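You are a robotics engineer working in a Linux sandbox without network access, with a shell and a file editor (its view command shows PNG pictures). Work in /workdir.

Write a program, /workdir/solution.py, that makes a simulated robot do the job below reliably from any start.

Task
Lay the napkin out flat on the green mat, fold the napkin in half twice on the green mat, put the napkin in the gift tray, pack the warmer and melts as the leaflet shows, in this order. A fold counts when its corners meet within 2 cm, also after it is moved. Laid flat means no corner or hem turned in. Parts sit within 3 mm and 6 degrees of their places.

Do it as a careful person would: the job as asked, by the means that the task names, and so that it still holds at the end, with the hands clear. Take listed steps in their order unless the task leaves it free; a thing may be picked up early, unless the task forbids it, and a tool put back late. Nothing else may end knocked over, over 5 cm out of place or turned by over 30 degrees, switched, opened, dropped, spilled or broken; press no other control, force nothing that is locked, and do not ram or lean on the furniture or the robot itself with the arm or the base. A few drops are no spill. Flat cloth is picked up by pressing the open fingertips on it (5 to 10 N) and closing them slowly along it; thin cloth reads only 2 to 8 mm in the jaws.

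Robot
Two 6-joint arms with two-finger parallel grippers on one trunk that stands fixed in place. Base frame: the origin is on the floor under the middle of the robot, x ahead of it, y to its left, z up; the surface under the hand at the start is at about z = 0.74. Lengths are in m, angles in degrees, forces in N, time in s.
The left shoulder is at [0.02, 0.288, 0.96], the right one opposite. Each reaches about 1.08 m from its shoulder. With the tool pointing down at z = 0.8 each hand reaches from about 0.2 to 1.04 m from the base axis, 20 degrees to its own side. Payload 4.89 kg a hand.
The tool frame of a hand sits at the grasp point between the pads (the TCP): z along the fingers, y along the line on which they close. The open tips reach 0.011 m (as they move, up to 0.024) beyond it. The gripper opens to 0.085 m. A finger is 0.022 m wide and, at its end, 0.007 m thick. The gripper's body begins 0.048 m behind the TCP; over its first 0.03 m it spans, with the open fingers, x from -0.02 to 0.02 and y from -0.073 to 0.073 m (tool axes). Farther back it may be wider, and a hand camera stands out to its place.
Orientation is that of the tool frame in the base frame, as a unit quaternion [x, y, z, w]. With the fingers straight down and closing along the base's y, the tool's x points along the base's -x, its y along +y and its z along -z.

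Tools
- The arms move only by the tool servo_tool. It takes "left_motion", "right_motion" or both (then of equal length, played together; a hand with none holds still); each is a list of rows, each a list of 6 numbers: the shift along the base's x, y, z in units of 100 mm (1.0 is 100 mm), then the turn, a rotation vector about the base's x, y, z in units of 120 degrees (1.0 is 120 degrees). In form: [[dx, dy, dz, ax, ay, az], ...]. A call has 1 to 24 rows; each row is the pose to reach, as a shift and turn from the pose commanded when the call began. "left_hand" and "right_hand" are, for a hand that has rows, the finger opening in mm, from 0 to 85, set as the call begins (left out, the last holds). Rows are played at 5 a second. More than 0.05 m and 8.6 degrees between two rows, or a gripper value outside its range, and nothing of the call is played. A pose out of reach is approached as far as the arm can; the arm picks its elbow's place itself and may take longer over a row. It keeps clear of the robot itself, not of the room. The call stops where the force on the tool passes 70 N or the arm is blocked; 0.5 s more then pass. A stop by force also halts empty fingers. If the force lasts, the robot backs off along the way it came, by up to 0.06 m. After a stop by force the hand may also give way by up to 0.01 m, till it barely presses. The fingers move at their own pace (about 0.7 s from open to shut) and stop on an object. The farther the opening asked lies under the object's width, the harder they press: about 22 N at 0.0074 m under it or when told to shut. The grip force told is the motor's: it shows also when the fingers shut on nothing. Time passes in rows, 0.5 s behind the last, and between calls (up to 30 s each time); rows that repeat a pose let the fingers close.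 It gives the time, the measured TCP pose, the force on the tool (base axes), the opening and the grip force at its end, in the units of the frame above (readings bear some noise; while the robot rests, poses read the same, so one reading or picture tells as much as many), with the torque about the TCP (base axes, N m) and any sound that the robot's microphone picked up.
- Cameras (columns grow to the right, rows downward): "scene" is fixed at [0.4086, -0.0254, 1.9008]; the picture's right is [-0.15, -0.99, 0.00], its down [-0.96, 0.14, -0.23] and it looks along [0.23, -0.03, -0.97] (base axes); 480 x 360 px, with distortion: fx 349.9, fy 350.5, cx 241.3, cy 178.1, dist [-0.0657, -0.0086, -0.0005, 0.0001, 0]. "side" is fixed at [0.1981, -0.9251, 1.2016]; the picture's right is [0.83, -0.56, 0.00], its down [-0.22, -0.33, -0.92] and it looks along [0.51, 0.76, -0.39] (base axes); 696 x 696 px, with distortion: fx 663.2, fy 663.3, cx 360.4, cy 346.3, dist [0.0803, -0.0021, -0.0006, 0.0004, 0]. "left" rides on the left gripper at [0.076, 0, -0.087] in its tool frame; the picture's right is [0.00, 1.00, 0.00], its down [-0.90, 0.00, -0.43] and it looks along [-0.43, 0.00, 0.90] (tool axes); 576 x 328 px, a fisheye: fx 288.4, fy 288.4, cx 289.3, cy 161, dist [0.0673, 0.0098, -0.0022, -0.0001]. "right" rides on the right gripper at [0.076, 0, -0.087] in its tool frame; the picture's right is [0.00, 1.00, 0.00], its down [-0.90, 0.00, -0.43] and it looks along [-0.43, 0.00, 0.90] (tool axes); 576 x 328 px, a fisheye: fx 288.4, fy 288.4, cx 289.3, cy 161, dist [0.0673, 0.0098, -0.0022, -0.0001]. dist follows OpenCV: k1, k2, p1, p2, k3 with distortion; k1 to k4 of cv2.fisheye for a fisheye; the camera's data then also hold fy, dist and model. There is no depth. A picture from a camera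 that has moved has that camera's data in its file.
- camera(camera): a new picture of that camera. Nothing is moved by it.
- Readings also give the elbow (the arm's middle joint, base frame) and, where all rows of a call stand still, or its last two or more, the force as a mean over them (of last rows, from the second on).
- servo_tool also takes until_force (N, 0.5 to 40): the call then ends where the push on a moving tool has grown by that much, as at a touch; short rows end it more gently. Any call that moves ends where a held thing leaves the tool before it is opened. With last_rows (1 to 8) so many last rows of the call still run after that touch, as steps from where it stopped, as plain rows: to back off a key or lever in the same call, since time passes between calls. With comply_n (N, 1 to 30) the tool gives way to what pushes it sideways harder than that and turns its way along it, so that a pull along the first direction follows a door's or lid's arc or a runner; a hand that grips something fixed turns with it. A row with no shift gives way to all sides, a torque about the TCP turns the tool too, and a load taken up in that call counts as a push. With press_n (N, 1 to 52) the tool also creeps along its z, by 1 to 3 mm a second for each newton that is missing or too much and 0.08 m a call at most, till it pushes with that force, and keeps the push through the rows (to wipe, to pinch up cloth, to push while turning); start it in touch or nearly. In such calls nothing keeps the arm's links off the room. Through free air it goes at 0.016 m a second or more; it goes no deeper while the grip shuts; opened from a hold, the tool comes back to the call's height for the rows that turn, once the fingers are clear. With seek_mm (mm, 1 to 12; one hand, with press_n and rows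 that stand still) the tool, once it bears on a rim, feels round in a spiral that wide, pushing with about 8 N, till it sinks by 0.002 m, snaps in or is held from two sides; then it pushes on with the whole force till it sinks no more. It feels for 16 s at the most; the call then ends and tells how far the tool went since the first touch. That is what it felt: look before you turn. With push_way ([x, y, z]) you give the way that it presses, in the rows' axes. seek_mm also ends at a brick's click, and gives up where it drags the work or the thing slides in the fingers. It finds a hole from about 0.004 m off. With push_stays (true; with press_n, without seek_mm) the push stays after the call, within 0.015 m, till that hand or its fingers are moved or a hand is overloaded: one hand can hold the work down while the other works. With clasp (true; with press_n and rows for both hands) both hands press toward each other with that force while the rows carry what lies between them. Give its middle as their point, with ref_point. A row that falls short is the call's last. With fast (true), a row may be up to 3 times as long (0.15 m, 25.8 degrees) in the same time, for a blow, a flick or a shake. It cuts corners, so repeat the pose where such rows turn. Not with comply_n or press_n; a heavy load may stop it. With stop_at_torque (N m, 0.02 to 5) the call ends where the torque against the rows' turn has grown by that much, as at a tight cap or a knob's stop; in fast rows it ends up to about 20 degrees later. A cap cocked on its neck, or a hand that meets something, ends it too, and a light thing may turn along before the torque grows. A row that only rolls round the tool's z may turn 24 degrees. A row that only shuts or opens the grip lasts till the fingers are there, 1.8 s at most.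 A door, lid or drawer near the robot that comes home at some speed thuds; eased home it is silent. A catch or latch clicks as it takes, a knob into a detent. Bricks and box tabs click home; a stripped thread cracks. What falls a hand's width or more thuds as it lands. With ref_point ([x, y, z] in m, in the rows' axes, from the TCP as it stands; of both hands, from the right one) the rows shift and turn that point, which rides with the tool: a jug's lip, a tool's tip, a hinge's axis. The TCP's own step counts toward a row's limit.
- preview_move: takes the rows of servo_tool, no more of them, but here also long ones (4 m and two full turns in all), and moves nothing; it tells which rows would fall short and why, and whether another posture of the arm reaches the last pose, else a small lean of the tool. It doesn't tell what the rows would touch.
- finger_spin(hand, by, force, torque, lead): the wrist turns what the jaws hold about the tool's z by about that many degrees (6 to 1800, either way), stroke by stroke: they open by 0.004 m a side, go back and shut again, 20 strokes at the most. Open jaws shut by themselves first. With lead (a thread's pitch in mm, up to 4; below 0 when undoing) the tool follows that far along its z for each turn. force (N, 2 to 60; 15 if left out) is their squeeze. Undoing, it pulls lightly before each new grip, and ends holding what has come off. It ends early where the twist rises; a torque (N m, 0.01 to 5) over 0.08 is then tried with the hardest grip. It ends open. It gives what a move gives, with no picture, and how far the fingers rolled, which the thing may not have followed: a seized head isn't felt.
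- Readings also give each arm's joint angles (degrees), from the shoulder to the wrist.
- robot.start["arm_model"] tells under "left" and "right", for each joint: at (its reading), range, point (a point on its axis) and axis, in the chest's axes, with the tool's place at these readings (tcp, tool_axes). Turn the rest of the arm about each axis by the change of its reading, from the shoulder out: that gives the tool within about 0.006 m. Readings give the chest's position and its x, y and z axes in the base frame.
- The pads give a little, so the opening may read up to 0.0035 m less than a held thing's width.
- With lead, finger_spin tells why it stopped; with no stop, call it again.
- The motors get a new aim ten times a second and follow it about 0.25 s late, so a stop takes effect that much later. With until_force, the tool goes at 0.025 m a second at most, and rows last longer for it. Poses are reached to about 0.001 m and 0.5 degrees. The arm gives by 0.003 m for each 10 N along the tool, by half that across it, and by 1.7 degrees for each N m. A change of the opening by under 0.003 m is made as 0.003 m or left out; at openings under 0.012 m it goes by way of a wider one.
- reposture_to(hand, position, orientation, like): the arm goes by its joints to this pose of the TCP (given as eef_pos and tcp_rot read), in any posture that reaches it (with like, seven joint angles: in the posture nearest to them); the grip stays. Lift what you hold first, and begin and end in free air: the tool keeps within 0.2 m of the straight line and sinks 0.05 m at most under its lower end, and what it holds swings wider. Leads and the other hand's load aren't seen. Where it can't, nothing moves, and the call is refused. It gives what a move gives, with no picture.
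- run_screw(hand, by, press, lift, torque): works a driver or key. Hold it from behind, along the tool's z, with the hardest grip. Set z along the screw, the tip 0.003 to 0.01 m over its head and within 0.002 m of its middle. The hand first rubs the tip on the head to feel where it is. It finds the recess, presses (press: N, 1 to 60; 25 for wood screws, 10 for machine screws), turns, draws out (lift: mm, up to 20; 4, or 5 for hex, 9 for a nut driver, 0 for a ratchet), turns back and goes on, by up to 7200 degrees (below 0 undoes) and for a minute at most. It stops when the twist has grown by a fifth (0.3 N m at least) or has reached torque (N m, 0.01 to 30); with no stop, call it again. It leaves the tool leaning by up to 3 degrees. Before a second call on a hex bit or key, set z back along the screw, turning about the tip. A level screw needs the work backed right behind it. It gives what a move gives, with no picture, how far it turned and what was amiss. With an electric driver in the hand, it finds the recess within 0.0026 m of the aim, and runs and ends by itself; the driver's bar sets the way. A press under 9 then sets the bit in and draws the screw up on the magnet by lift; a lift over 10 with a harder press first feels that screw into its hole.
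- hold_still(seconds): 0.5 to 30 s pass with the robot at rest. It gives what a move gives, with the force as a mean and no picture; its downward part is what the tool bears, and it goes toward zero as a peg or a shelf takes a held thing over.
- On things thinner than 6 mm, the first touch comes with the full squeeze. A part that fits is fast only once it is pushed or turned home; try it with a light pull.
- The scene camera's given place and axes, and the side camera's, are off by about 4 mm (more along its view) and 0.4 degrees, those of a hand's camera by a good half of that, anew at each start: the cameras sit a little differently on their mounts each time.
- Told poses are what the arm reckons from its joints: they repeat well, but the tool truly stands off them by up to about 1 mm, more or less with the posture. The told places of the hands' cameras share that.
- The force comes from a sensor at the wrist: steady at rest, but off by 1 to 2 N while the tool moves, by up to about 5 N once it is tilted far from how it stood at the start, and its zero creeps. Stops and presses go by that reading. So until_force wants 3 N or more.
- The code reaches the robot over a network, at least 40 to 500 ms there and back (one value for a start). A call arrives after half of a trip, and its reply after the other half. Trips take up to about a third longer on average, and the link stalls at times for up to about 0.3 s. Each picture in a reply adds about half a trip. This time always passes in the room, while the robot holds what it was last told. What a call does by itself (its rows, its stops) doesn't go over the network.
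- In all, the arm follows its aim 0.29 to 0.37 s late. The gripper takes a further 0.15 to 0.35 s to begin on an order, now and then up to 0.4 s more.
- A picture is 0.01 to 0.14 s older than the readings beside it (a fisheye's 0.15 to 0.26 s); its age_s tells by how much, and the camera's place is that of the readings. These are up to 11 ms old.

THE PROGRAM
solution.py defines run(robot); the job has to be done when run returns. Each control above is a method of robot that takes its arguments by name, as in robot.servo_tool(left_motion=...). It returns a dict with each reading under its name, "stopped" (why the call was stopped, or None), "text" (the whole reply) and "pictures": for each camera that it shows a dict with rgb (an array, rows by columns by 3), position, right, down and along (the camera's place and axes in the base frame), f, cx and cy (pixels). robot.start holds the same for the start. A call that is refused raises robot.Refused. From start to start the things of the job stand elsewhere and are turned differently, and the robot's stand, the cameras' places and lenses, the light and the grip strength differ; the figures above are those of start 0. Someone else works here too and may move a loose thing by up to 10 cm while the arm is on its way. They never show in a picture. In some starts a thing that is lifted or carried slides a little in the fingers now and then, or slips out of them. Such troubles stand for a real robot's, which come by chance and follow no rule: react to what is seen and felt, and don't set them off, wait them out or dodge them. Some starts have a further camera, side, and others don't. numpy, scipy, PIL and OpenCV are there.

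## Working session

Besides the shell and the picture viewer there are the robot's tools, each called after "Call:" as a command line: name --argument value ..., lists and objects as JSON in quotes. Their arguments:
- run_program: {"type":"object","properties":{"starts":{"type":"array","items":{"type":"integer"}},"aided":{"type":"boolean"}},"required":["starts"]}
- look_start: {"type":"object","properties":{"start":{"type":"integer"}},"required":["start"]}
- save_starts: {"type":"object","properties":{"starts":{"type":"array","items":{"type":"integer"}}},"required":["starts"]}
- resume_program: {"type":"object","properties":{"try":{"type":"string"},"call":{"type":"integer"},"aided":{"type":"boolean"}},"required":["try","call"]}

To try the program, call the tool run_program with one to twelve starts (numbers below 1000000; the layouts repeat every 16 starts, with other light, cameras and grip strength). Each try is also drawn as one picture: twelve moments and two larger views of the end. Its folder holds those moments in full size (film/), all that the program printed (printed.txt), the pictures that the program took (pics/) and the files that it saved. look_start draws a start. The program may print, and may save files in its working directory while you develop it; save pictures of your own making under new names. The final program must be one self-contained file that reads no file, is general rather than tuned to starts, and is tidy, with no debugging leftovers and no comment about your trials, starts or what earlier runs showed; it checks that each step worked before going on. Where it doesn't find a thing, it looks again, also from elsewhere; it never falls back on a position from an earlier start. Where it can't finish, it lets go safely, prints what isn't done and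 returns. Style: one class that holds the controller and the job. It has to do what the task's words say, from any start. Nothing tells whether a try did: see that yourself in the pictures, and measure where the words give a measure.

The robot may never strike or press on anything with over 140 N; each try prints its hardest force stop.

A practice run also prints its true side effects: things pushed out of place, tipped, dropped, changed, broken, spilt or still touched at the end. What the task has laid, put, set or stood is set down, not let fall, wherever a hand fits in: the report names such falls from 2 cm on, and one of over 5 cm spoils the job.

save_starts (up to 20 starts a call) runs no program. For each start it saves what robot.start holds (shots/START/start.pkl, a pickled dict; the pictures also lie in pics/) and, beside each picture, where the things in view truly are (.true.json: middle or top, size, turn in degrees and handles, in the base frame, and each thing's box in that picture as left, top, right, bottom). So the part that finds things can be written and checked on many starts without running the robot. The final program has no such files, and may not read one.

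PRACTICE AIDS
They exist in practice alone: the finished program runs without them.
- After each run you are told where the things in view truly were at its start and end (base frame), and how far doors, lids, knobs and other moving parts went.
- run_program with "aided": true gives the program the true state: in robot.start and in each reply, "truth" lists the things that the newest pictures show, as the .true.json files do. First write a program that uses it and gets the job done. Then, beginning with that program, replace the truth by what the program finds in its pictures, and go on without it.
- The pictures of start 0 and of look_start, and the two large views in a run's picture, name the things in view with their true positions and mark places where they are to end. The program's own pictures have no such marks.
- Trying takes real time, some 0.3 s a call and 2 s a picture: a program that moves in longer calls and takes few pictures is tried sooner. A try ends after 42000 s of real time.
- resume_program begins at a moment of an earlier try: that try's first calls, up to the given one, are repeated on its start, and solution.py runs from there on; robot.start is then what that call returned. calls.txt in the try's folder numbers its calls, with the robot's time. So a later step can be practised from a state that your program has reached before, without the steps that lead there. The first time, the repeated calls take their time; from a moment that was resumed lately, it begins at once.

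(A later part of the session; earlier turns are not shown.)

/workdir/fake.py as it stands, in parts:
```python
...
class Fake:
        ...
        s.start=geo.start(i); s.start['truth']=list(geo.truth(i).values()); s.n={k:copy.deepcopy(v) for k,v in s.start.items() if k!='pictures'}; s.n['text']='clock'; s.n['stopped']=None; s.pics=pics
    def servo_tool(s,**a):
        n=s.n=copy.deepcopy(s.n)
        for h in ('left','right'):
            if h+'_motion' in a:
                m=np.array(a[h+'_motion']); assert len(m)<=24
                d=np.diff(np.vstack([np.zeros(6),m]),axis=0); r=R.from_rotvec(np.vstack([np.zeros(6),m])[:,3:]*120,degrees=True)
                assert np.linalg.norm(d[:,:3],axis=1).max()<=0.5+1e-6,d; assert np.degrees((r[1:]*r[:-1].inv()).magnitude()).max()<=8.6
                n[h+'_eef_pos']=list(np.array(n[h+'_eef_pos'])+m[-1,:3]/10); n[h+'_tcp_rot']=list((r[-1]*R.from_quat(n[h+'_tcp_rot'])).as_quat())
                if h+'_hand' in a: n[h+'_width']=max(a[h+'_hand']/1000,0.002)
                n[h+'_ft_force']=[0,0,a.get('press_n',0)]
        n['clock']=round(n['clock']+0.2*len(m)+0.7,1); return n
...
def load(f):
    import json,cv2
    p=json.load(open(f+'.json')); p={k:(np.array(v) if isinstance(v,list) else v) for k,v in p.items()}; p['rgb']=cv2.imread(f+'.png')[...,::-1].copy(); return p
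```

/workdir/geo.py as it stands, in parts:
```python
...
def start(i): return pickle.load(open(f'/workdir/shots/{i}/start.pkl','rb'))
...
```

```bash
cd /workdir; awk '/N14 /{p=1} p{print} /N15 /{exit}' runs/011_start5/log.txt | sed -E "s/^\[[0-9]*s //; s/servo_tool //" | cut -c1-330 | tail -7; echo;  awk '/N16 /{p=1} p{print} /N17 /{exit}' runs/011_start9/log.txt | sed -E "s/^\[[0-9]*s //; s/servo_tool //" | cut -c1-250 | tail -6; python3 - <<'P'
import pickle,numpy as np
s=pickle.load(open('/workdir/shots/0/start.pkl','rb'))
for k,v in s['arm_model']['left'].items(): print(k,v)
P
cat fake.py | head -40
```

```text
c224.2]    {'left_motion': 1, 'right_motion': 1}  |l [0.9145, 0.3812, 0.953][0.0, 0.0, -0.0] F[-0.4, 0.1, 0.0] w0.0024 g7.5 |r [0.622, 0.3739, 0.9514][0.0, 13.0, 18.0] F[0.7, 0.3, -0.2] w0.0019 g3.7
c225.3]    {'left_motion': 1, 'right_motion': 1}  |l [0.9167, 0.3806, 0.9535][0.0, 0.0, -0.0] F[-0.1, -0.2, 0.3] w0.0024 g7.5 |r [0.6208, 0.3746, 0.9514][0.0, 13.0, 18.0] F[0.7, -0.1, -0.2] w0.0019 g3.5
c226.1]    {'left_motion': 1, 'right_motion': 1} STOP stopped in row 1 (left hand): the arm was blocked (arm near the other arm); the commanded pose is now the measured one |l [0.9166, 0.3806, 0.9532][0.0, 0.0, -0.0] F[-0.1, -0.6, 0.1] w0.0024 g7.4 |r [0.621, 0.3746, 0.9514][0.0, 13.0, 18.0] F[0.5, 0.2, -0.1] w0.0019 g3.4
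c226.1]       TEXT stops so far: 1
c226.1]       TEXT stopped in row 1 (left hand): the arm was blocked (arm near the other arm); the commanded pose is now the measured one
c226.1]    look side 21
c226.1] N15 FAILED  TRUE open 0.07 top 0.942 [[-186, 169, 36], [-187, 135, 35], [131, 138, 35], [132, 141, 35]]

c241.8]    {'press_n': 6, 'left_motion': 3, 'right_motion': 3}  |l [0.9203, 0.2494, 0.7635][0.0, 0.0, 0.0] F[0.6, 0.0, 2.8] w0.0384 g0.6 |r [0.6411, 0.2479, 0.7641][0.0, 0.0, 0.0] F[-0.8, -0.5, 2.7] w0.0384 g0.1
c243.0]    {'press_n': 6, 'left_motion': 3, 'right_motion': 3}  |l [0.9203, 0.2493, 0.7635][0.0, 0.0, 0.0] F[-0.8, 0.2, 5.1] w0.0384 g0.2 |r [0.6411, 0.2479, 0.764][0.0, 0.0, 0.0] F[-1.4, -1.1, 5.4] w0.0384 g0.4
c248.7]    {'press_n': 6, 'left_motion': 1, 'left_hand': 0.0, 'right_motion': 1, 'right_hand': 0.0}  |l [0.9205, 0.249, 0.765][0.0, 0.0, 0.0] F[-1.0, 0.4, 5.9] w0.0024 g5.9 |r [0.6417, 0.2478, 0.7656][0.0, -0.0, -0.0] F[-0.8, -1.1, 6.0] w0.0016 g40.7
c251.9]    {'left_motion': 12, 'right_motion': 12}  |l [0.9203, 0.3894, 0.9491][0.0, 0.0, -0.0] F[0.0, 0.2, -0.3] w0.002 g5.8 |r [0.6311, 0.3806, 0.9473][0.0, 15.0, 21.0] F[1.7, -1.5, 0.5] w0.0016 g40.8
c251.9]    look side 29
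c251.9] N17 hang 0.283  TRUE open 0.1 top 0.94 [[-179, 163, 41], [-181, 148, 40], [139, 130, 42], [137, 126, 48]]
at [17.0, 10.04, 0.0, 97.62, 107.79, 89.95, 17.03]
range [[-170.0, 170.0], [-95.0, 112.0], [0.0, 0.0], [2.0, 164.0], [-66.0, 273.0], [-170.0, 170.0], [-175.0, 175.0]]
point [[0.06, 0.42, 0.0], [0.0197, 0.288, 0.0], [0.0197, 0.288, 0.0], [0.1288, 0.3917, 0.4185], [0.486, 0.2825, 0.2996], [0.4489, 0.161, 0.2996], [0.5447, 0.1316, 0.1998]]
axis [[0.0, 0.0, -1.0], [0.2923, 0.9563, 0.0], [0.0, 0.0, 0.0], [0.2923, 0.9563, 0.0], [-0.2923, -0.9563, 0.0], [0.9563, -0.2923, 0.0023], [-0.0019, 0.0015, 1.0]]
slides [False, False, False, False, False, False, False]
tcp [0.545, 0.1314, 0.0578]
tool_axes [[-1.0, -0.0006, -0.0019], [-0.0006, 1.0, -0.0015], [0.0019, -0.0015, -1.0]]
"""Kinematic stand-in for the robot, to catch plain errors before a slow run."""
import numpy as np,geo,copy
from scipy.spatial.transform import Rotation as R
class Fake:
    class Refused(Exception): pass
    def __init__(s,i,pics):
        s.start=geo.start(i); s.start['truth']=list(geo.truth(i).values()); s.n={k:copy.deepcopy(v) for k,v in s.start.items() if k!='pictures'}; s.n['text']='clock'; s.n['stopped']=None; s.pics=pics
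    def servo_tool(s,**a):
        n=s.n=copy.deepcopy(s.n)
        for h in ('left','right'):
            if h+'_motion' in a:
                m=np.array(a[h+'_motion']); assert len(m)<=24
                d=np.diff(np.vstack([np.zeros(6),m]),axis=0); r=R.from_rotvec(np.vstack([np.zeros(6),m])[:,3:]*120,degrees=True)
                assert np.linalg.norm(d[:,:3],axis=1).max()<=0.5+1e-6,d; assert np.degrees((r[1:]*r[:-1].inv()).magnitude()).max()<=8.6
                n[h+'_eef_pos']=list(np.array(n[h+'_eef_pos'])+m[-1,:3]/10); n[h+'_tcp_rot']=list((r[-1]*R.from_quat(n[h+'_tcp_rot'])).as_quat())
                if h+'_hand' in a: n[h+'_width']=max(a[h+'_hand']/1000,0.002)
                n[h+'_ft_force']=[0,0,a.get('press_n',0)]
        n['clock']=round(n['clock']+0.2*len(m)+0.7,1); return n
    def camera(s,camera): return dict(s.n,pictures={camera:s.pics(s,camera)})
def render(s,cam,poly,M):
    import cv2
    if cam not in ('left','right'): return s.start['pictures'][cam]
    p=dict(s.start['pictures'][cam]); r=R.from_quat(s.n[cam+'_tcp_rot'])
    p['position']=np.array(s.n[cam+'_eef_pos'])+r.apply([0.076,0,-0.087]); p['right']=r.apply([0,1,0]); p['down']=r.apply([-0.903,0,-0.43]); p['along']=r.apply([-0.43,0,0.903])
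    v,u=np.mgrid[:328,:576]; a,b=(u-p['cx'])/p['f'],(v-p['cy'])/p['f']; rd=np.hypot(a,b)+1e-9; t=rd.copy()
    for _ in range(5): t=rd/np.polyval([*p['dist'][::-1],1],t*t)
    d=(np.sin(t)*a/rd)[...,None]*p['right']+(np.sin(t)*b/rd)[...,None]*p['down']+np.cos(t)[...,None]*p['along']
    P=p['position'][:2]+d[...,:2]*((0.742-p['position'][2])/np.minimum(d[...,2],-1e-3))[...,None]-M
    im=np.full((328,576,3),170,np.uint8); im[np.abs(P).max(-1)<0.22]=(110,165,100)
    poly=np.array(poly); E=np.roll(poly,-1,0)-poly
    ins=np.min([(P-q)@np.array([-e[1],e[0]]) for q,e in zip(poly,E)],0)>0
    im[ins]=(225,120,60); p['rgb']=im; return p
def load(f):
    import json,cv2
    p=json.load(open(f+'.json')); p={k:(np.array(v) if isinstance(v,list) else v) for k,v in p.items()}; p['rgb']=cv2.imread(f+'.png')[...,::-1].copy(); return p
```

```bash
cd /workdir && ls && wc -l src/* && cat mk.sh
```

```text
crop.py
ds.py
err.json
err2.json
fake.py
geo.py
lefts.py
lg.sh
lib.py
mk.sh
mont.py
old
p1.py
p2.py
p3.py
p4.py
p5.py
p6.py
p7.py
p8.py
pick.py
pics
pk.py
runs
shots
show.py
sidecrop.py
sides.py
solution.py
src
start0
strip.py
t1.py
t2.py
t3.py
t4.py
tail_notes.py
tip2.py
tipcrop.py
tips1.py
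v
   171 src/a2_parts.py
    88 src/a_head.py
   134 src/b_motion.py
   104 src/c_cloth_vision.py
   376 src/d_cloth.py
    64 src/e_parts_vision.py
   251 src/f_pack.py
     5 src/run1.py
    35 src/run10.py
    31 src/run11.py
    13 src/run12.py
    34 src/run13.py
    36 src/run14.py
    30 src/run15.py
    15 src/run16.py
     9 src/run17.py
    30 src/run18.py
    28 src/run2.py
    13 src/run3.py
    19 src/run4.py
    27 src/run5.py
    26 src/run6.py
    31 src/run7.py
    33 src/run8.py
    34 src/run9.py
    70 src/x_common.py
    43 src/z_dev.py
  1750 total
#!/bin/sh
cd /workdir; python3 - "$1" <<'P'
import sys,ast
r=lambda n: open(f'src/{n}.py').read()
h=r('a_head'); i=h.index('\n\ndef unit'); p=r('a2_parts'); j=p.index('\n\ndef circle')
import os
s=h[:i]+p[:j]+h[i:].rstrip('\n')+'\n'+p[j:]+''.join(r(n) for n in ('b_motion','c_cloth_vision','d_cloth','e_parts_vision','f_pack','g_job') if os.path.exists(f'src/{n}.py'))
if sys.argv[1]!='final': s+=r('z_dev')+r('x_common')+r(sys.argv[1])
ast.parse(s); open('solution.py','w').write(s)
P
```

```bash
cd /workdir && cat src/a_head.py src/a2_parts.py src/b_motion.py
```

```text
"""Spread, fold and pack a napkin, then pack a melt warmer and its wax melts into a gift tray."""
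from collections import namedtuple

import cv2
import numpy as np
from scipy import ndimage, optimize
from scipy.spatial.transform import Rotation

HANDS = ("left", "right")
TABLE = 0.74
SHOULDER_Z = 0.96
ARM_AXIS = {"left": np.array([0.06, 0.42]), "right": np.array([0.06, -0.42])}
WRIST_TURN = 168.0     # how far a hand turns either way from the plane of its arm
TIP = 0.023            # how far nearly shut fingertips reach beyond the TCP
MAT = 0.44
NAPKIN = 0.335
CELL = 0.0015          # metres per pixel in top views of the mat


def unit(degrees):
    return np.array([np.cos(np.radians(degrees)), np.sin(np.radians(degrees))])


def heading(v):
    return float(np.degrees(np.arctan2(v[1], v[0])))


def wrap(degrees, period=360.0):
    return (degrees + period / 2) % period - period / 2


def norm(v):
    return np.linalg.norm(v, axis=-1)


def disc(radius):
    size = 2 * int(round(radius)) + 1
    return cv2.getStructuringElement(cv2.MORPH_ELLIPSE, (size, size))


def project(pic, points):
    """Pixels at which a picture shows points of the base frame."""
    d = np.asarray(points, float) - pic["position"]
    x, y, z = d @ pic["right"], d @ pic["down"], d @ pic["along"]
    k = pic.get("dist", np.zeros(5))
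    if pic.get("model") == "fisheye":
        r = np.maximum(np.hypot(x, y), 1e-9)
        t = np.arctan2(r, z)
        s = t * np.polyval([k[3], k[2], k[1], k[0], 1.0], t * t) / r
        u, v = x * s, y * s
    else:
        a, b = x / np.maximum(z, 1e-3), y / np.maximum(z, 1e-3)
        r2 = np.minimum(a * a + b * b, 1.5)
        s = np.polyval([k[4], k[1], k[0], 1.0], r2)
        u = a * s + 2 * k[2] * a * b + k[3] * (r2 + 2 * a * a)
        v = b * s + k[2] * (r2 + 2 * b * b) + 2 * k[3] * a * b
    return np.stack([u * pic["f"] + pic["cx"], v * pic.get("fy", pic["f"]) + pic["cy"]], -1)


def grid(centre, half_x, half_y, cell):
    """The x and y of every pixel of a top view; rows run along x, columns along y."""
    xs = centre[0] + np.arange(-round(half_x / cell), round(half_x / cell) + 1) * cell
    ys = centre[1] + np.arange(-round(half_y / cell), round(half_y / cell) + 1) * cell
    return np.stack(np.meshgrid(xs, ys, indexing="ij"), -1)


def top_view(pic, xy, z):
    """The picture's colours on the level z, and which of them the camera really sees."""
    uv = project(pic, np.concatenate([xy, np.full(xy.shape[:-1] + (1,), z)], -1)).astype(np.float32)
    seen = cv2.remap(pic["free"], uv[..., 0], uv[..., 1], cv2.INTER_LINEAR) == 255
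    rgb = cv2.remap(np.ascontiguousarray(pic["rgb"]), uv[..., 0], uv[..., 1], cv2.INTER_LINEAR)
    return rgb.astype(np.float32), seen


def tints(rgb):
    """Red over green and green over blue, as logarithms: they hardly change with shade."""
    logs = np.log(rgb + 8.0)
    return logs[..., 0] - logs[..., 1], logs[..., 1] - logs[..., 2]


def largest(mask, weight=None):
    labels, count = ndimage.label(mask)
    if not count:
        return np.zeros(mask.shape, bool)
    sizes = ndimage.sum(mask if weight is None else weight, labels, np.arange(1, count + 1))
    return labels == 1 + np.argmax(sizes)


BOARD = 0.752
BLOCK = 0.772          # the top of the tray's socket block
RIM = 0.778
TRAY = np.array([0.317, 0.222])
BAY = np.array([-0.047, 0.0])
UP = np.array([0, 0, 1.0, 0, 0, 0])


# profile and rims: circles (radius, height); hue and vivid: see likeness; seat: from the tray's middle;
# mouth: the circle (radius, z) that the part goes into; hold: the fingertips' height on the part.
class Part(namedtuple("Part", "profile rims hue vivid seat mouth hold")):
    radius = property(lambda self: max(self.profile)[0])
    half = property(lambda self: self.profile[-1][1] / 2)


MELT = ([(0.0138, 0.0), (0.0145, 0.001), (0.0145, 0.0178), (0.012, 0.021)], [(0.0145, 0.018)])
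PARTS = {
    "tealight": Part([(0.019, 0.0), (0.019, 0.017)], [(0.019, 0.017)], 84, 0.55,
                     (0.105, 0.0548, 0.758), (0.0296, BLOCK), 0.011),
    "warmer": Part([(0.029, 0.0), (0.029, 0.0576)], [(0.029, 0.0576), (0.0244, 0.0576)], 183, 0.2,
                   (0.105, 0.0548, 0.765), (0.0296, BLOCK), 0.03),
    "dish": Part([(0.024, 0.0), (0.0292, 0.008), (0.0292, 0.021)], [(0.0292, 0.021)], None, 0.0,
                 (0.105, 0.0548, 0.816), (0.0291, 0.8226), 0.009),
    "red melt": Part(*MELT, 1, 0.7, (0.105, 0.0548, 0.826), (0.0292, 0.837), 0.012),
    "purple melt": Part(*MELT, -55, 0.45, (0.1304, -0.0718, 0.765), (0.0157, BLOCK), 0.009),
    "orange melt": Part(*MELT, 59, 0.6, (0.1304, -0.0201, 0.765), (0.0157, BLOCK), 0.009),
    "green melt": Part(*MELT, 132, 0.35, (0.0796, -0.0718, 0.765), (0.0157, BLOCK), 0.009),
    "pink melt": Part(*MELT, -20, 0.3, (0.0796, -0.0201, 0.765), (0.0157, BLOCK), 0.009),
}


def circle(radius, z, x=0.0, y=0.0):
    return np.column_stack([radius * unit(np.arange(0, 360, 7.5)).T + (x, y), np.full(48, z)])


def nudged(pic, error):
    """The picture with its camera shifted and turned a little, in the camera's own axes."""
    axes = np.array([pic["right"], pic["down"], pic["along"]])
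    right, down, along = Rotation.from_rotvec(error[3:]).as_matrix() @ axes
    return dict(pic, position=pic["position"] + error[:3] @ axes, right=right, down=down, along=along)


def finger_reach(opening):
    """How far the fingertips stand beyond the TCP."""
    return 0.057 * np.sqrt(1 - (opening / 0.114 - 0.096) ** 2) - 0.0322


def hand_boxes(opening):
    """Points on boxes, in the tool frame: three round each finger, one round the body, one round the camera."""
    half, tip = opening / 2, finger_reach(opening)
    boxes = [((-x, x), side * (half + np.array(y)), z) for side in (-1, 1) for x, y, z in (
        (0.011, (0.0, 0.008), (-0.03, tip)), (0.016, (0.0, 0.016), (-0.04, tip - 0.02)),
        (0.02, (0.0, 0.032), (-0.06, tip - 0.034)))]
    boxes += [((-0.035, 0.035), (-0.066, 0.066), (-0.1, -0.05)), ((0.05, 0.1), (-0.025, 0.025), (-0.11, -0.07))]
    return [np.stack(np.meshgrid(*(np.linspace(*ends, 3) for ends in box)), -1).reshape(-1, 3) for box in boxes]


def sample(image, pixels):
    pixels = pixels.astype(np.float32)
    return cv2.remap(image, pixels[..., 0], pixels[..., 1], cv2.INTER_LINEAR)


def likeness(part, rgb):
    """From 0 to 1: how well colours suit a part, by their hue and vividness, or by being white."""
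    red, yellow = tints(rgb)
    vivid, hue = np.hypot(red, yellow - 0.07), np.degrees(np.arctan2(yellow - 0.07, red))
    if part.hue is None:
        return np.clip((rgb[..., 2] - 120) / 80, 0, 1) * np.clip((0.3 - vivid) / 0.12, 0, 1)
    return np.exp(-0.5 * (wrap(hue - part.hue) / 11) ** 2) * np.clip((vivid - part.vivid) / 0.15, 0, 1)


class Shape:
    """Circles that bound a solid, and circles that show as edges, to be fitted to pictures.

    A state is the shape's position, its rotation vector and six numbers by which the camera is nudged.
    """

    def __init__(self, solid, rims):
        self.solid = np.concatenate(solid) if solid else None
        self.rims = rims

    @staticmethod
    def pixels(pic, points, state):
        return project(nudged(pic, state[6:]), Rotation.from_rotvec(state[3:6]).apply(points) + state[:3])

    def edges(self, pic, state):
        """The points of the shape that lie on edges in a picture, and the normals of these edges."""
        loops = []
        if self.solid is not None:
            uv = self.pixels(pic, self.solid, state)
            hull = cv2.convexHull(uv.astype(np.float32), returnPoints=False).ravel()
            hull = np.append(hull, hull[0])
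            run = np.append(0.0, np.cumsum(norm(np.diff(uv[hull], axis=0))))
            stops = np.linspace(0.0, run[-1], 64, endpoint=False)
            loops.append(np.column_stack([np.interp(stops, run, column) for column in self.solid[hull].T]))
        eye = Rotation.from_rotvec(state[3:6]).inv().apply(pic["position"] - state[:3])
        loops += [rim for rim in self.rims if eye[2] - rim[0, 2] > 0.2 * norm(eye - rim[0])]
        ways = np.concatenate([np.roll(uv, 1, 0) - np.roll(uv, -1, 0)
                               for uv in (self.pixels(pic, loop, state) for loop in loops)])
        return np.concatenate(loops), ways[:, ::-1] * (1, -1) / np.maximum(norm(ways), 1e-9)[:, None]

    @staticmethod
    def contrast(pic, pixels, normals):
        return norm(sample(pic["lab"], pixels + normals) - sample(pic["lab"], pixels - normals))

    def snap(self, pics, state, within):
        """The level shift of a state that puts the edges on the most contrast."""
        shifts = np.pad(grid((0, 0), within, within, 0.001).reshape(-1, 2), ((0, 0), (0, 1)))
        score = np.zeros(len(shifts))
        for pic in pics:
            points, normals = self.edges(pic, state)
            pixels = project(pic, Rotation.from_rotvec(state[3:6]).apply(points) + state[:3] + shifts[:, None])
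            score += (np.sqrt(self.contrast(pic, pixels, normals)) * (sample(pic["free"], pixels) == 255)).sum(1)
        return state + np.pad(shifts[np.argmax(score)], (0, 9))

    def fit(self, pics, state, spread, reaches=(4, 2.5, 1.5)):
        """The state that suits the pictures best, and the share of its edges that they bear out.

        spread tells how far each number of the state may be off; zero keeps it fixed.
        """
        spread, change = np.pad(spread, (0, 12 - len(spread))), np.zeros(12)
        free = spread > 0
        for reach in reaches:
            found, offered = [], 0
            for pic in pics:
                points, normals = self.edges(pic, state + change)
                steps = np.arange(-reach - 1, reach + 1.01, 0.2)
                lines = self.pixels(pic, points, state + change)[:, None] + steps[:, None] * normals[:, None]
                strength = self.contrast(pic, lines, normals[:, None])
                best = np.argmax(strength * (1 - 0.3 * (steps / steps[-1]) ** 2), 1)
                rows = np.arange(len(best))
                shown = (sample(pic["free"], lines) == 255).all(1)
                good = shown & (strength[rows, best] > 3.0) & (np.abs(steps[best]) < reach + 0.7)
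                found.append((pic, points[good], normals[good], lines[rows, best][good]))
                offered += shown.sum()
            if sum(len(entry[1]) for entry in found) < 20:
                return state, 0.0

            def misses(scaled):
                change[free] = scaled * spread[free]
                off = np.concatenate([((self.pixels(pic, points, state + change) - seen) * normals).sum(1)
                                      for pic, points, normals, seen in found if len(points)])
                return np.append(off / (0.25 + off ** 2) ** 0.25, scaled)

            result = optimize.least_squares(misses, change[free] / spread[free], max_nfev=12)
            off = misses(result.x)[:-free.sum()]
        return state + change, np.exp(-(off / 0.9) ** 4).sum() / offered


def body(part, sunk=0.0):
    """The shape of a part about its middle, without what is sunk into a socket."""
    return Shape([circle(radius, max(z, sunk) - part.half) for radius, z in part.profile],
                 [circle(radius, z - part.half) for radius, z in part.rims])


def sockets(names):
    return Shape([], [circle(*PARTS[name].mouth, *PARTS[name].seat[:2]) for name in names if PARTS[name].mouth[1] == BLOCK])


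def state_at(position, turn=(0.0, 0.0, 0.0)):
    return np.concatenate([position, turn, np.zeros(6)])


def axis_of(state):
    return Rotation.from_rotvec(state[3:6]).apply([0.0, 0.0, 1.0])


def tilt_of(state):
    return np.degrees(np.arccos(np.clip(axis_of(state)[2], -1, 1)))


class GiftPacker:
    """The controller and the job.

    A pose is [x, y, z, yaw, lean x, lean y]. Yaw is the heading of the hand: its camera trails
    and its jaws close across it. Lean is the level way in which the fingers point, in degrees.
    """

    def __init__(self, robot):
        self.robot = robot
        self.now = robot.start
        self.mat = None
        self.twist = {}
        self.camera_error = np.zeros(6)
        self.tray = None
        self.loose = {}
        self.packed = []

    # ------------------------------------------------------------------ motion

    @staticmethod
    def attitude(pose):
        lean = Rotation.from_rotvec([pose[5], -pose[4], 0.0], degrees=True)
        return lean * Rotation.from_euler("yz", [180.0, pose[3]], degrees=True)

    @staticmethod
    def facing(hand, xy):
        """The heading of the arm's plane when the hand is over xy."""
        out = xy - ARM_AXIS[hand]
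        offset = np.degrees(np.arcsin(min(0.134 / norm(out), 1.0)))
        return heading(out) + (offset if hand == "left" else -offset)

    def pose(self, hand):
        place, turn = np.array(self.now[hand + "_eef_pos"]), Rotation.from_quat(self.now[hand + "_tcp_rot"])
        along = turn.apply([0.0, 0.0, 1.0])
        lean = along[:2] / max(norm(along[:2]), 1e-9) * np.degrees(np.arccos(np.clip(-along[2], -1, 1)))
        upright = Rotation.from_rotvec([-lean[1], lean[0], 0.0], degrees=True) * turn
        facing = self.facing(hand, place[:2])
        return np.array([*place, facing + wrap(heading(upright.apply([-1.0, 0.0, 0.0])) - facing), *lean])

    def width(self, hand):
        return self.now[hand + "_width"]

    def reaches(self, hand, pose):
        along = self.attitude(pose).apply([0.0, 0.0, 1.0])
        wrist = np.asarray(pose[:3]) - 0.242 * along
        out = wrist[:2] - ARM_AXIS[hand]
        pitch = np.arctan2(along[:2] @ out / norm(out), -along[2])
        radius = np.sqrt(max(out @ out - 0.134 ** 2, 0.0))
        return np.hypot(radius - 0.1 * np.cos(pitch), wrist[2] - 0.1 * np.sin(pitch) - SHOULDER_Z) < 0.802

    def placed(self, xy, z, yaw, lean, ahead=0.0):
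        """The pose that puts the point `ahead` of the TCP at xy and z."""
        pose = np.array([*xy, z, yaw, *lean])
        pose[:3] -= self.attitude(pose).apply([0.0, 0.0, ahead])
        return pose

    def aim(self, hand, xy, z, yaw=0.0, lean=(0.0, 0.0), ahead=0.0):
        """Like placed, but where the arm would fall short the hand leans outward as needed."""
        facing, out = self.facing(hand, xy), unit(heading(xy - ARM_AXIS[hand]))
        yaw = np.clip(yaw, facing - WRIST_TURN, facing + WRIST_TURN)
        for more in range(0, 62, 2):
            pose = self.placed(xy, z, yaw, np.asarray(lean) + more * out, ahead)
            if self.reaches(hand, pose):
                break
        return pose

    def raised(self, hand, z):
        pose = self.pose(hand)
        return self.aim(hand, pose[:2], max(z, pose[2]), pose[3], pose[4:])

    def call(self, name, **arguments):
        self.now = getattr(self.robot, name)(**arguments)
        return self.now["stopped"]

    def go(self, paths, speed=0.24, grip=None, **options):
        """Take the hands through lists of poses together. Returns why the move stopped, or None."""
        paths = {hand: [self.pose(hand), *np.atleast_2d(path)] for hand, path in paths.items()}
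        count = max(len(path) for path in paths.values())
        paths = {hand: np.array(path + path[-1:] * (count - len(path))) for hand, path in paths.items()}
        spans = np.full(count - 1, 1e-3)
        for path in paths.values():
            turns = Rotation.concatenate([self.attitude(pose) for pose in path])
            steps = np.diff(path, axis=0)
            angles = np.maximum(np.degrees((turns[1:] * turns[:-1].inv()).magnitude()), norm(steps[:, 3:]))
            spans = np.maximum(spans, np.maximum(norm(steps[:, :3]) / speed, angles / 40.0))
        knots = np.concatenate([[0.0], np.cumsum(spans)])
        pace = np.ones(int(np.ceil(knots[-1] / 0.2)) + (knots[-1] > 0.3))
        pace[[0, -1]] = 0.5
        times = np.cumsum(pace) / pace.sum() * knots[-1]
        poses = {hand: np.array([np.interp(times, knots, column) for column in path.T]).T
                 for hand, path in paths.items()}
        origin = {hand: path[0] for hand, path in paths.items()}
        for part in np.array_split(np.arange(len(times)), -(-len(times) // 24)):
            arguments = dict(options)
            for hand in paths:
                back = self.attitude(origin[hand]).inv()
                arguments[hand + "_motion"] = [
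                    [*((pose[:3] - origin[hand][:3]) * 10).tolist(),
                     *((self.attitude(pose) * back).as_rotvec(degrees=True) / 120).tolist()]
                    for pose in poses[hand][part]]
                if grip and hand in grip:
                    arguments[hand + "_hand"] = float(grip[hand])
                origin[hand] = poses[hand][part[-1]]
            if self.call("servo_tool", **arguments):
                return self.now["stopped"]
        return None

    def stay(self, hands, rows=1, grip=None, **options):
        """Rows that stand still: to open, shut or press."""
        for hand in hands:
            options[hand + "_motion"] = [[0.0] * 6] * rows
            if grip is not None:
                options[hand + "_hand"] = float(grip)
        return self.call("servo_tool", **options)

    def look(self, camera):
        return self.unmasked(camera, self.robot.camera(camera=camera)["pictures"][camera])

    def unmasked(self, camera, pic):
        """The picture with "free" added: the pixels that the camera's own fingers do not cover."""
        free = np.full(pic["rgb"].shape[:2], 255, np.uint8)
        if camera in HANDS:
            pose, half = self.pose(camera), self.width(camera) / 2
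            tip = 0.027 - 0.014 * (half / 0.0425) ** 3
            for side in (-1, 1):
                for x, ys, zs in ((0.013, (-0.003, 0.011), (-0.03, tip)), (0.018, (0.0, 0.018), (-0.04, tip - 0.022)),
                                  (0.022, (-0.006, 0.034), (-0.06, tip - 0.036))):
                    box = [(sx * x, side * (half + y), z) for sx in (-1, 1) for y in ys for z in zs]
                    pixels = project(pic, pose[:3] + self.attitude(pose).apply(box))
                    cv2.fillConvexPoly(free, cv2.convexHull(pixels.astype(np.int32)), 0)
        lab = cv2.cvtColor(np.asarray(pic["rgb"], np.float32) / 255, cv2.COLOR_RGB2Lab) * np.float32([0.7, 1, 1])
        pic = dict(pic, free=free, lab=cv2.GaussianBlur(lab, (0, 0), 0.7))
        return nudged(pic, self.camera_error) if camera == "right" else pic
```

```bash
cd /workdir && cat src/c_cloth_vision.py
```

```text
    # ------------------------------------------------------------------ seeing the mat and the napkin

    @staticmethod
    def find_mat(pics):
        """The middle of the green square, from pictures that may each show only part of it."""
        cell = 0.004
        xy = grid((0.7, 0.1), 0.55, 0.7, cell)
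        votes = np.zeros(xy.shape[:2], np.float32)
        for pic in pics:
            rgb, seen = top_view(pic, xy, TABLE)
            red, yellow = tints(cv2.GaussianBlur(rgb, (0, 0), 1.0))
            green = seen & (red < -0.1) & (yellow > 0.22)
            votes += cv2.morphologyEx(green.astype(np.uint8), cv2.MORPH_OPEN, disc(2))
        side = int(round(MAT / cell)) | 1
        inside = cv2.boxFilter(np.minimum(votes, 1.0), -1, (side, side), borderType=cv2.BORDER_CONSTANT)
        if inside.max() < 0.3:
            return None
        return xy[inside > inside.max() - 0.002].mean(0)

    def see_cloth(self, pic):
        """The napkin as seen from above: its mask, its area and its outline."""
        xy = grid(self.mat + (0.07, 0.08), 0.30, 0.31, CELL)
        rgb, seen = top_view(pic, xy, TABLE + 0.003)
        rgb = cv2.GaussianBlur(rgb, (0, 0), 0.8)
        red, yellow = tints(rgb)
        on_mat = seen & (np.abs(xy - self.mat).max(-1) < MAT / 2 - 0.007)
        green = on_mat & (red < -0.08)
        if green.sum() < 500:
            return None
        mat_red, mat_light = np.median(red[green]), np.median(rgb[..., 1][green])
        strong = seen & (red > 0.4) & (red > 0.75 * yellow) & (rgb[..., 0] > 0.3 * mat_light)
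        pale = on_mat & (red > 0.2 * mat_red) & ((rgb[..., 0] > 0.95 * mat_light) | (red > 0.25))
        strong = cv2.morphologyEx(strong.astype(np.uint8), cv2.MORPH_CLOSE, disc(5)) > 0
        mask = cv2.morphologyEx((strong | pale).astype(np.uint8), cv2.MORPH_OPEN, disc(1)) > 0
        labels, count = ndimage.label(mask)
        sizes = ndimage.sum(strong & on_mat, labels, np.arange(count + 1)) * CELL ** 2
        mask = ndimage.binary_fill_holes(mask & (sizes > 0.0003)[labels])
        rim = mask & ~ndimage.binary_erosion(mask) & ndimage.binary_erosion(seen, iterations=3)
        if rim.sum() < 20:
            return None
        return {"xy": xy, "rgb": rgb, "mask": mask, "area": mask.sum() * CELL ** 2, "outline": xy[rim]}

    @staticmethod
    def inward_at(cloth, point, radius=0.045):
        """The way from a point of the outline into the napkin, and how much of a disc there it fills."""
        near = cloth["xy"][cloth["mask"]] - point
        near = near[norm(near) < radius]
        if not len(near):
            return 0.0, 0.0
        return heading(near.mean(0)), len(near) * CELL ** 2 / (np.pi * radius ** 2)

    @staticmethod
    def edges_round(outline, tip, inward, nearest, farthest):
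        """The angle between the two edges at some distance from a tip, and the point where they would meet."""
        ring = outline[(norm(outline - tip) > nearest) & (norm(outline - tip) < farthest)]
        across = (ring - tip) @ unit(inward + 90)
        edges = []
        for points in (ring[across > 0], ring[across <= 0]):
            if len(points) < 8:
                return 0.0, tip
            middle = points.mean(0)
            way = np.linalg.svd(points - middle, full_matrices=False)[2][0]
            edges.append((middle, way * np.sign(way @ (middle - tip))))
        (first, one), (second, other) = edges
        angle = abs(wrap(heading(one) - heading(other)))
        if not 30 < angle < 150:
            return angle, tip
        return angle, first + one * np.linalg.solve(np.column_stack([one, -other]), second - first)[0]

    def corner_near(self, cloth, place, inward, within):
        """The tip of the outline near a place, and how far it is from being a plain square corner."""
        outline = cloth["outline"]
        near = outline[norm(outline - place) < within]
        if len(near) < 8:
            return None
        tip = near[np.argmin(near @ unit(inward))]
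        angle = self.edges_round(outline, tip, inward, 0.008, 0.04)[0]
        wide, apex = self.edges_round(outline, tip, inward, 0.04, 0.11)
        cut = (tip - apex) @ unit(inward)
        flaw = max((angle - 90) / 24, (90 - angle) / 42, abs(wide - 90) / 16, cut / 0.011, norm(tip - apex) / 0.018)
        return {"tip": tip, "inward": inward, "angle": angle, "wide": wide, "gap": cut, "flaw": flaw, "clean": flaw < 1}

    def corners(self, cloth):
        """The four corners of a napkin that lies roughly square, counterclockwise from the near left one."""
        turn = wrap(cv2.minAreaRect(cloth["outline"].astype(np.float32) * 1000)[2], 90)
        return [self.corner_near(cloth, self.mat, inward, 1.0) for inward in turn - 45 + 90 * np.arange(4)]

    def measure(self, cloth):
        """The lengths of the four sides, and how far the outline strays from them."""
        tips = np.array([corner["tip"] for corner in self.corners(cloth)])
        sides = np.roll(tips, -1, 0) - tips
        inside = np.min([(cloth["outline"] - tip) @ unit(heading(side) + 90) for tip, side in zip(tips, sides)], 0)
        return norm(sides), np.abs(inside).max()

    def is_flat(self, cloth):
        corners, (sides, stray) = self.corners(cloth), self.measure(cloth)
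        return (all(corner["clean"] and np.abs(corner["tip"] - self.mat).max() < MAT / 2 for corner in corners)
                and sides.min() > NAPKIN - 0.027 and stray < 0.017 and cloth["area"] > 0.91 * NAPKIN ** 2)

    def is_folded(self, cloth, times):
        sides, stray = self.measure(cloth)
        wanted = NAPKIN / 2 * np.array([1, 2, 1, 2] if times == 1 else [1, 1, 1, 1])
        return np.abs(sides - wanted).max() < 0.03 and stray < 0.025
```

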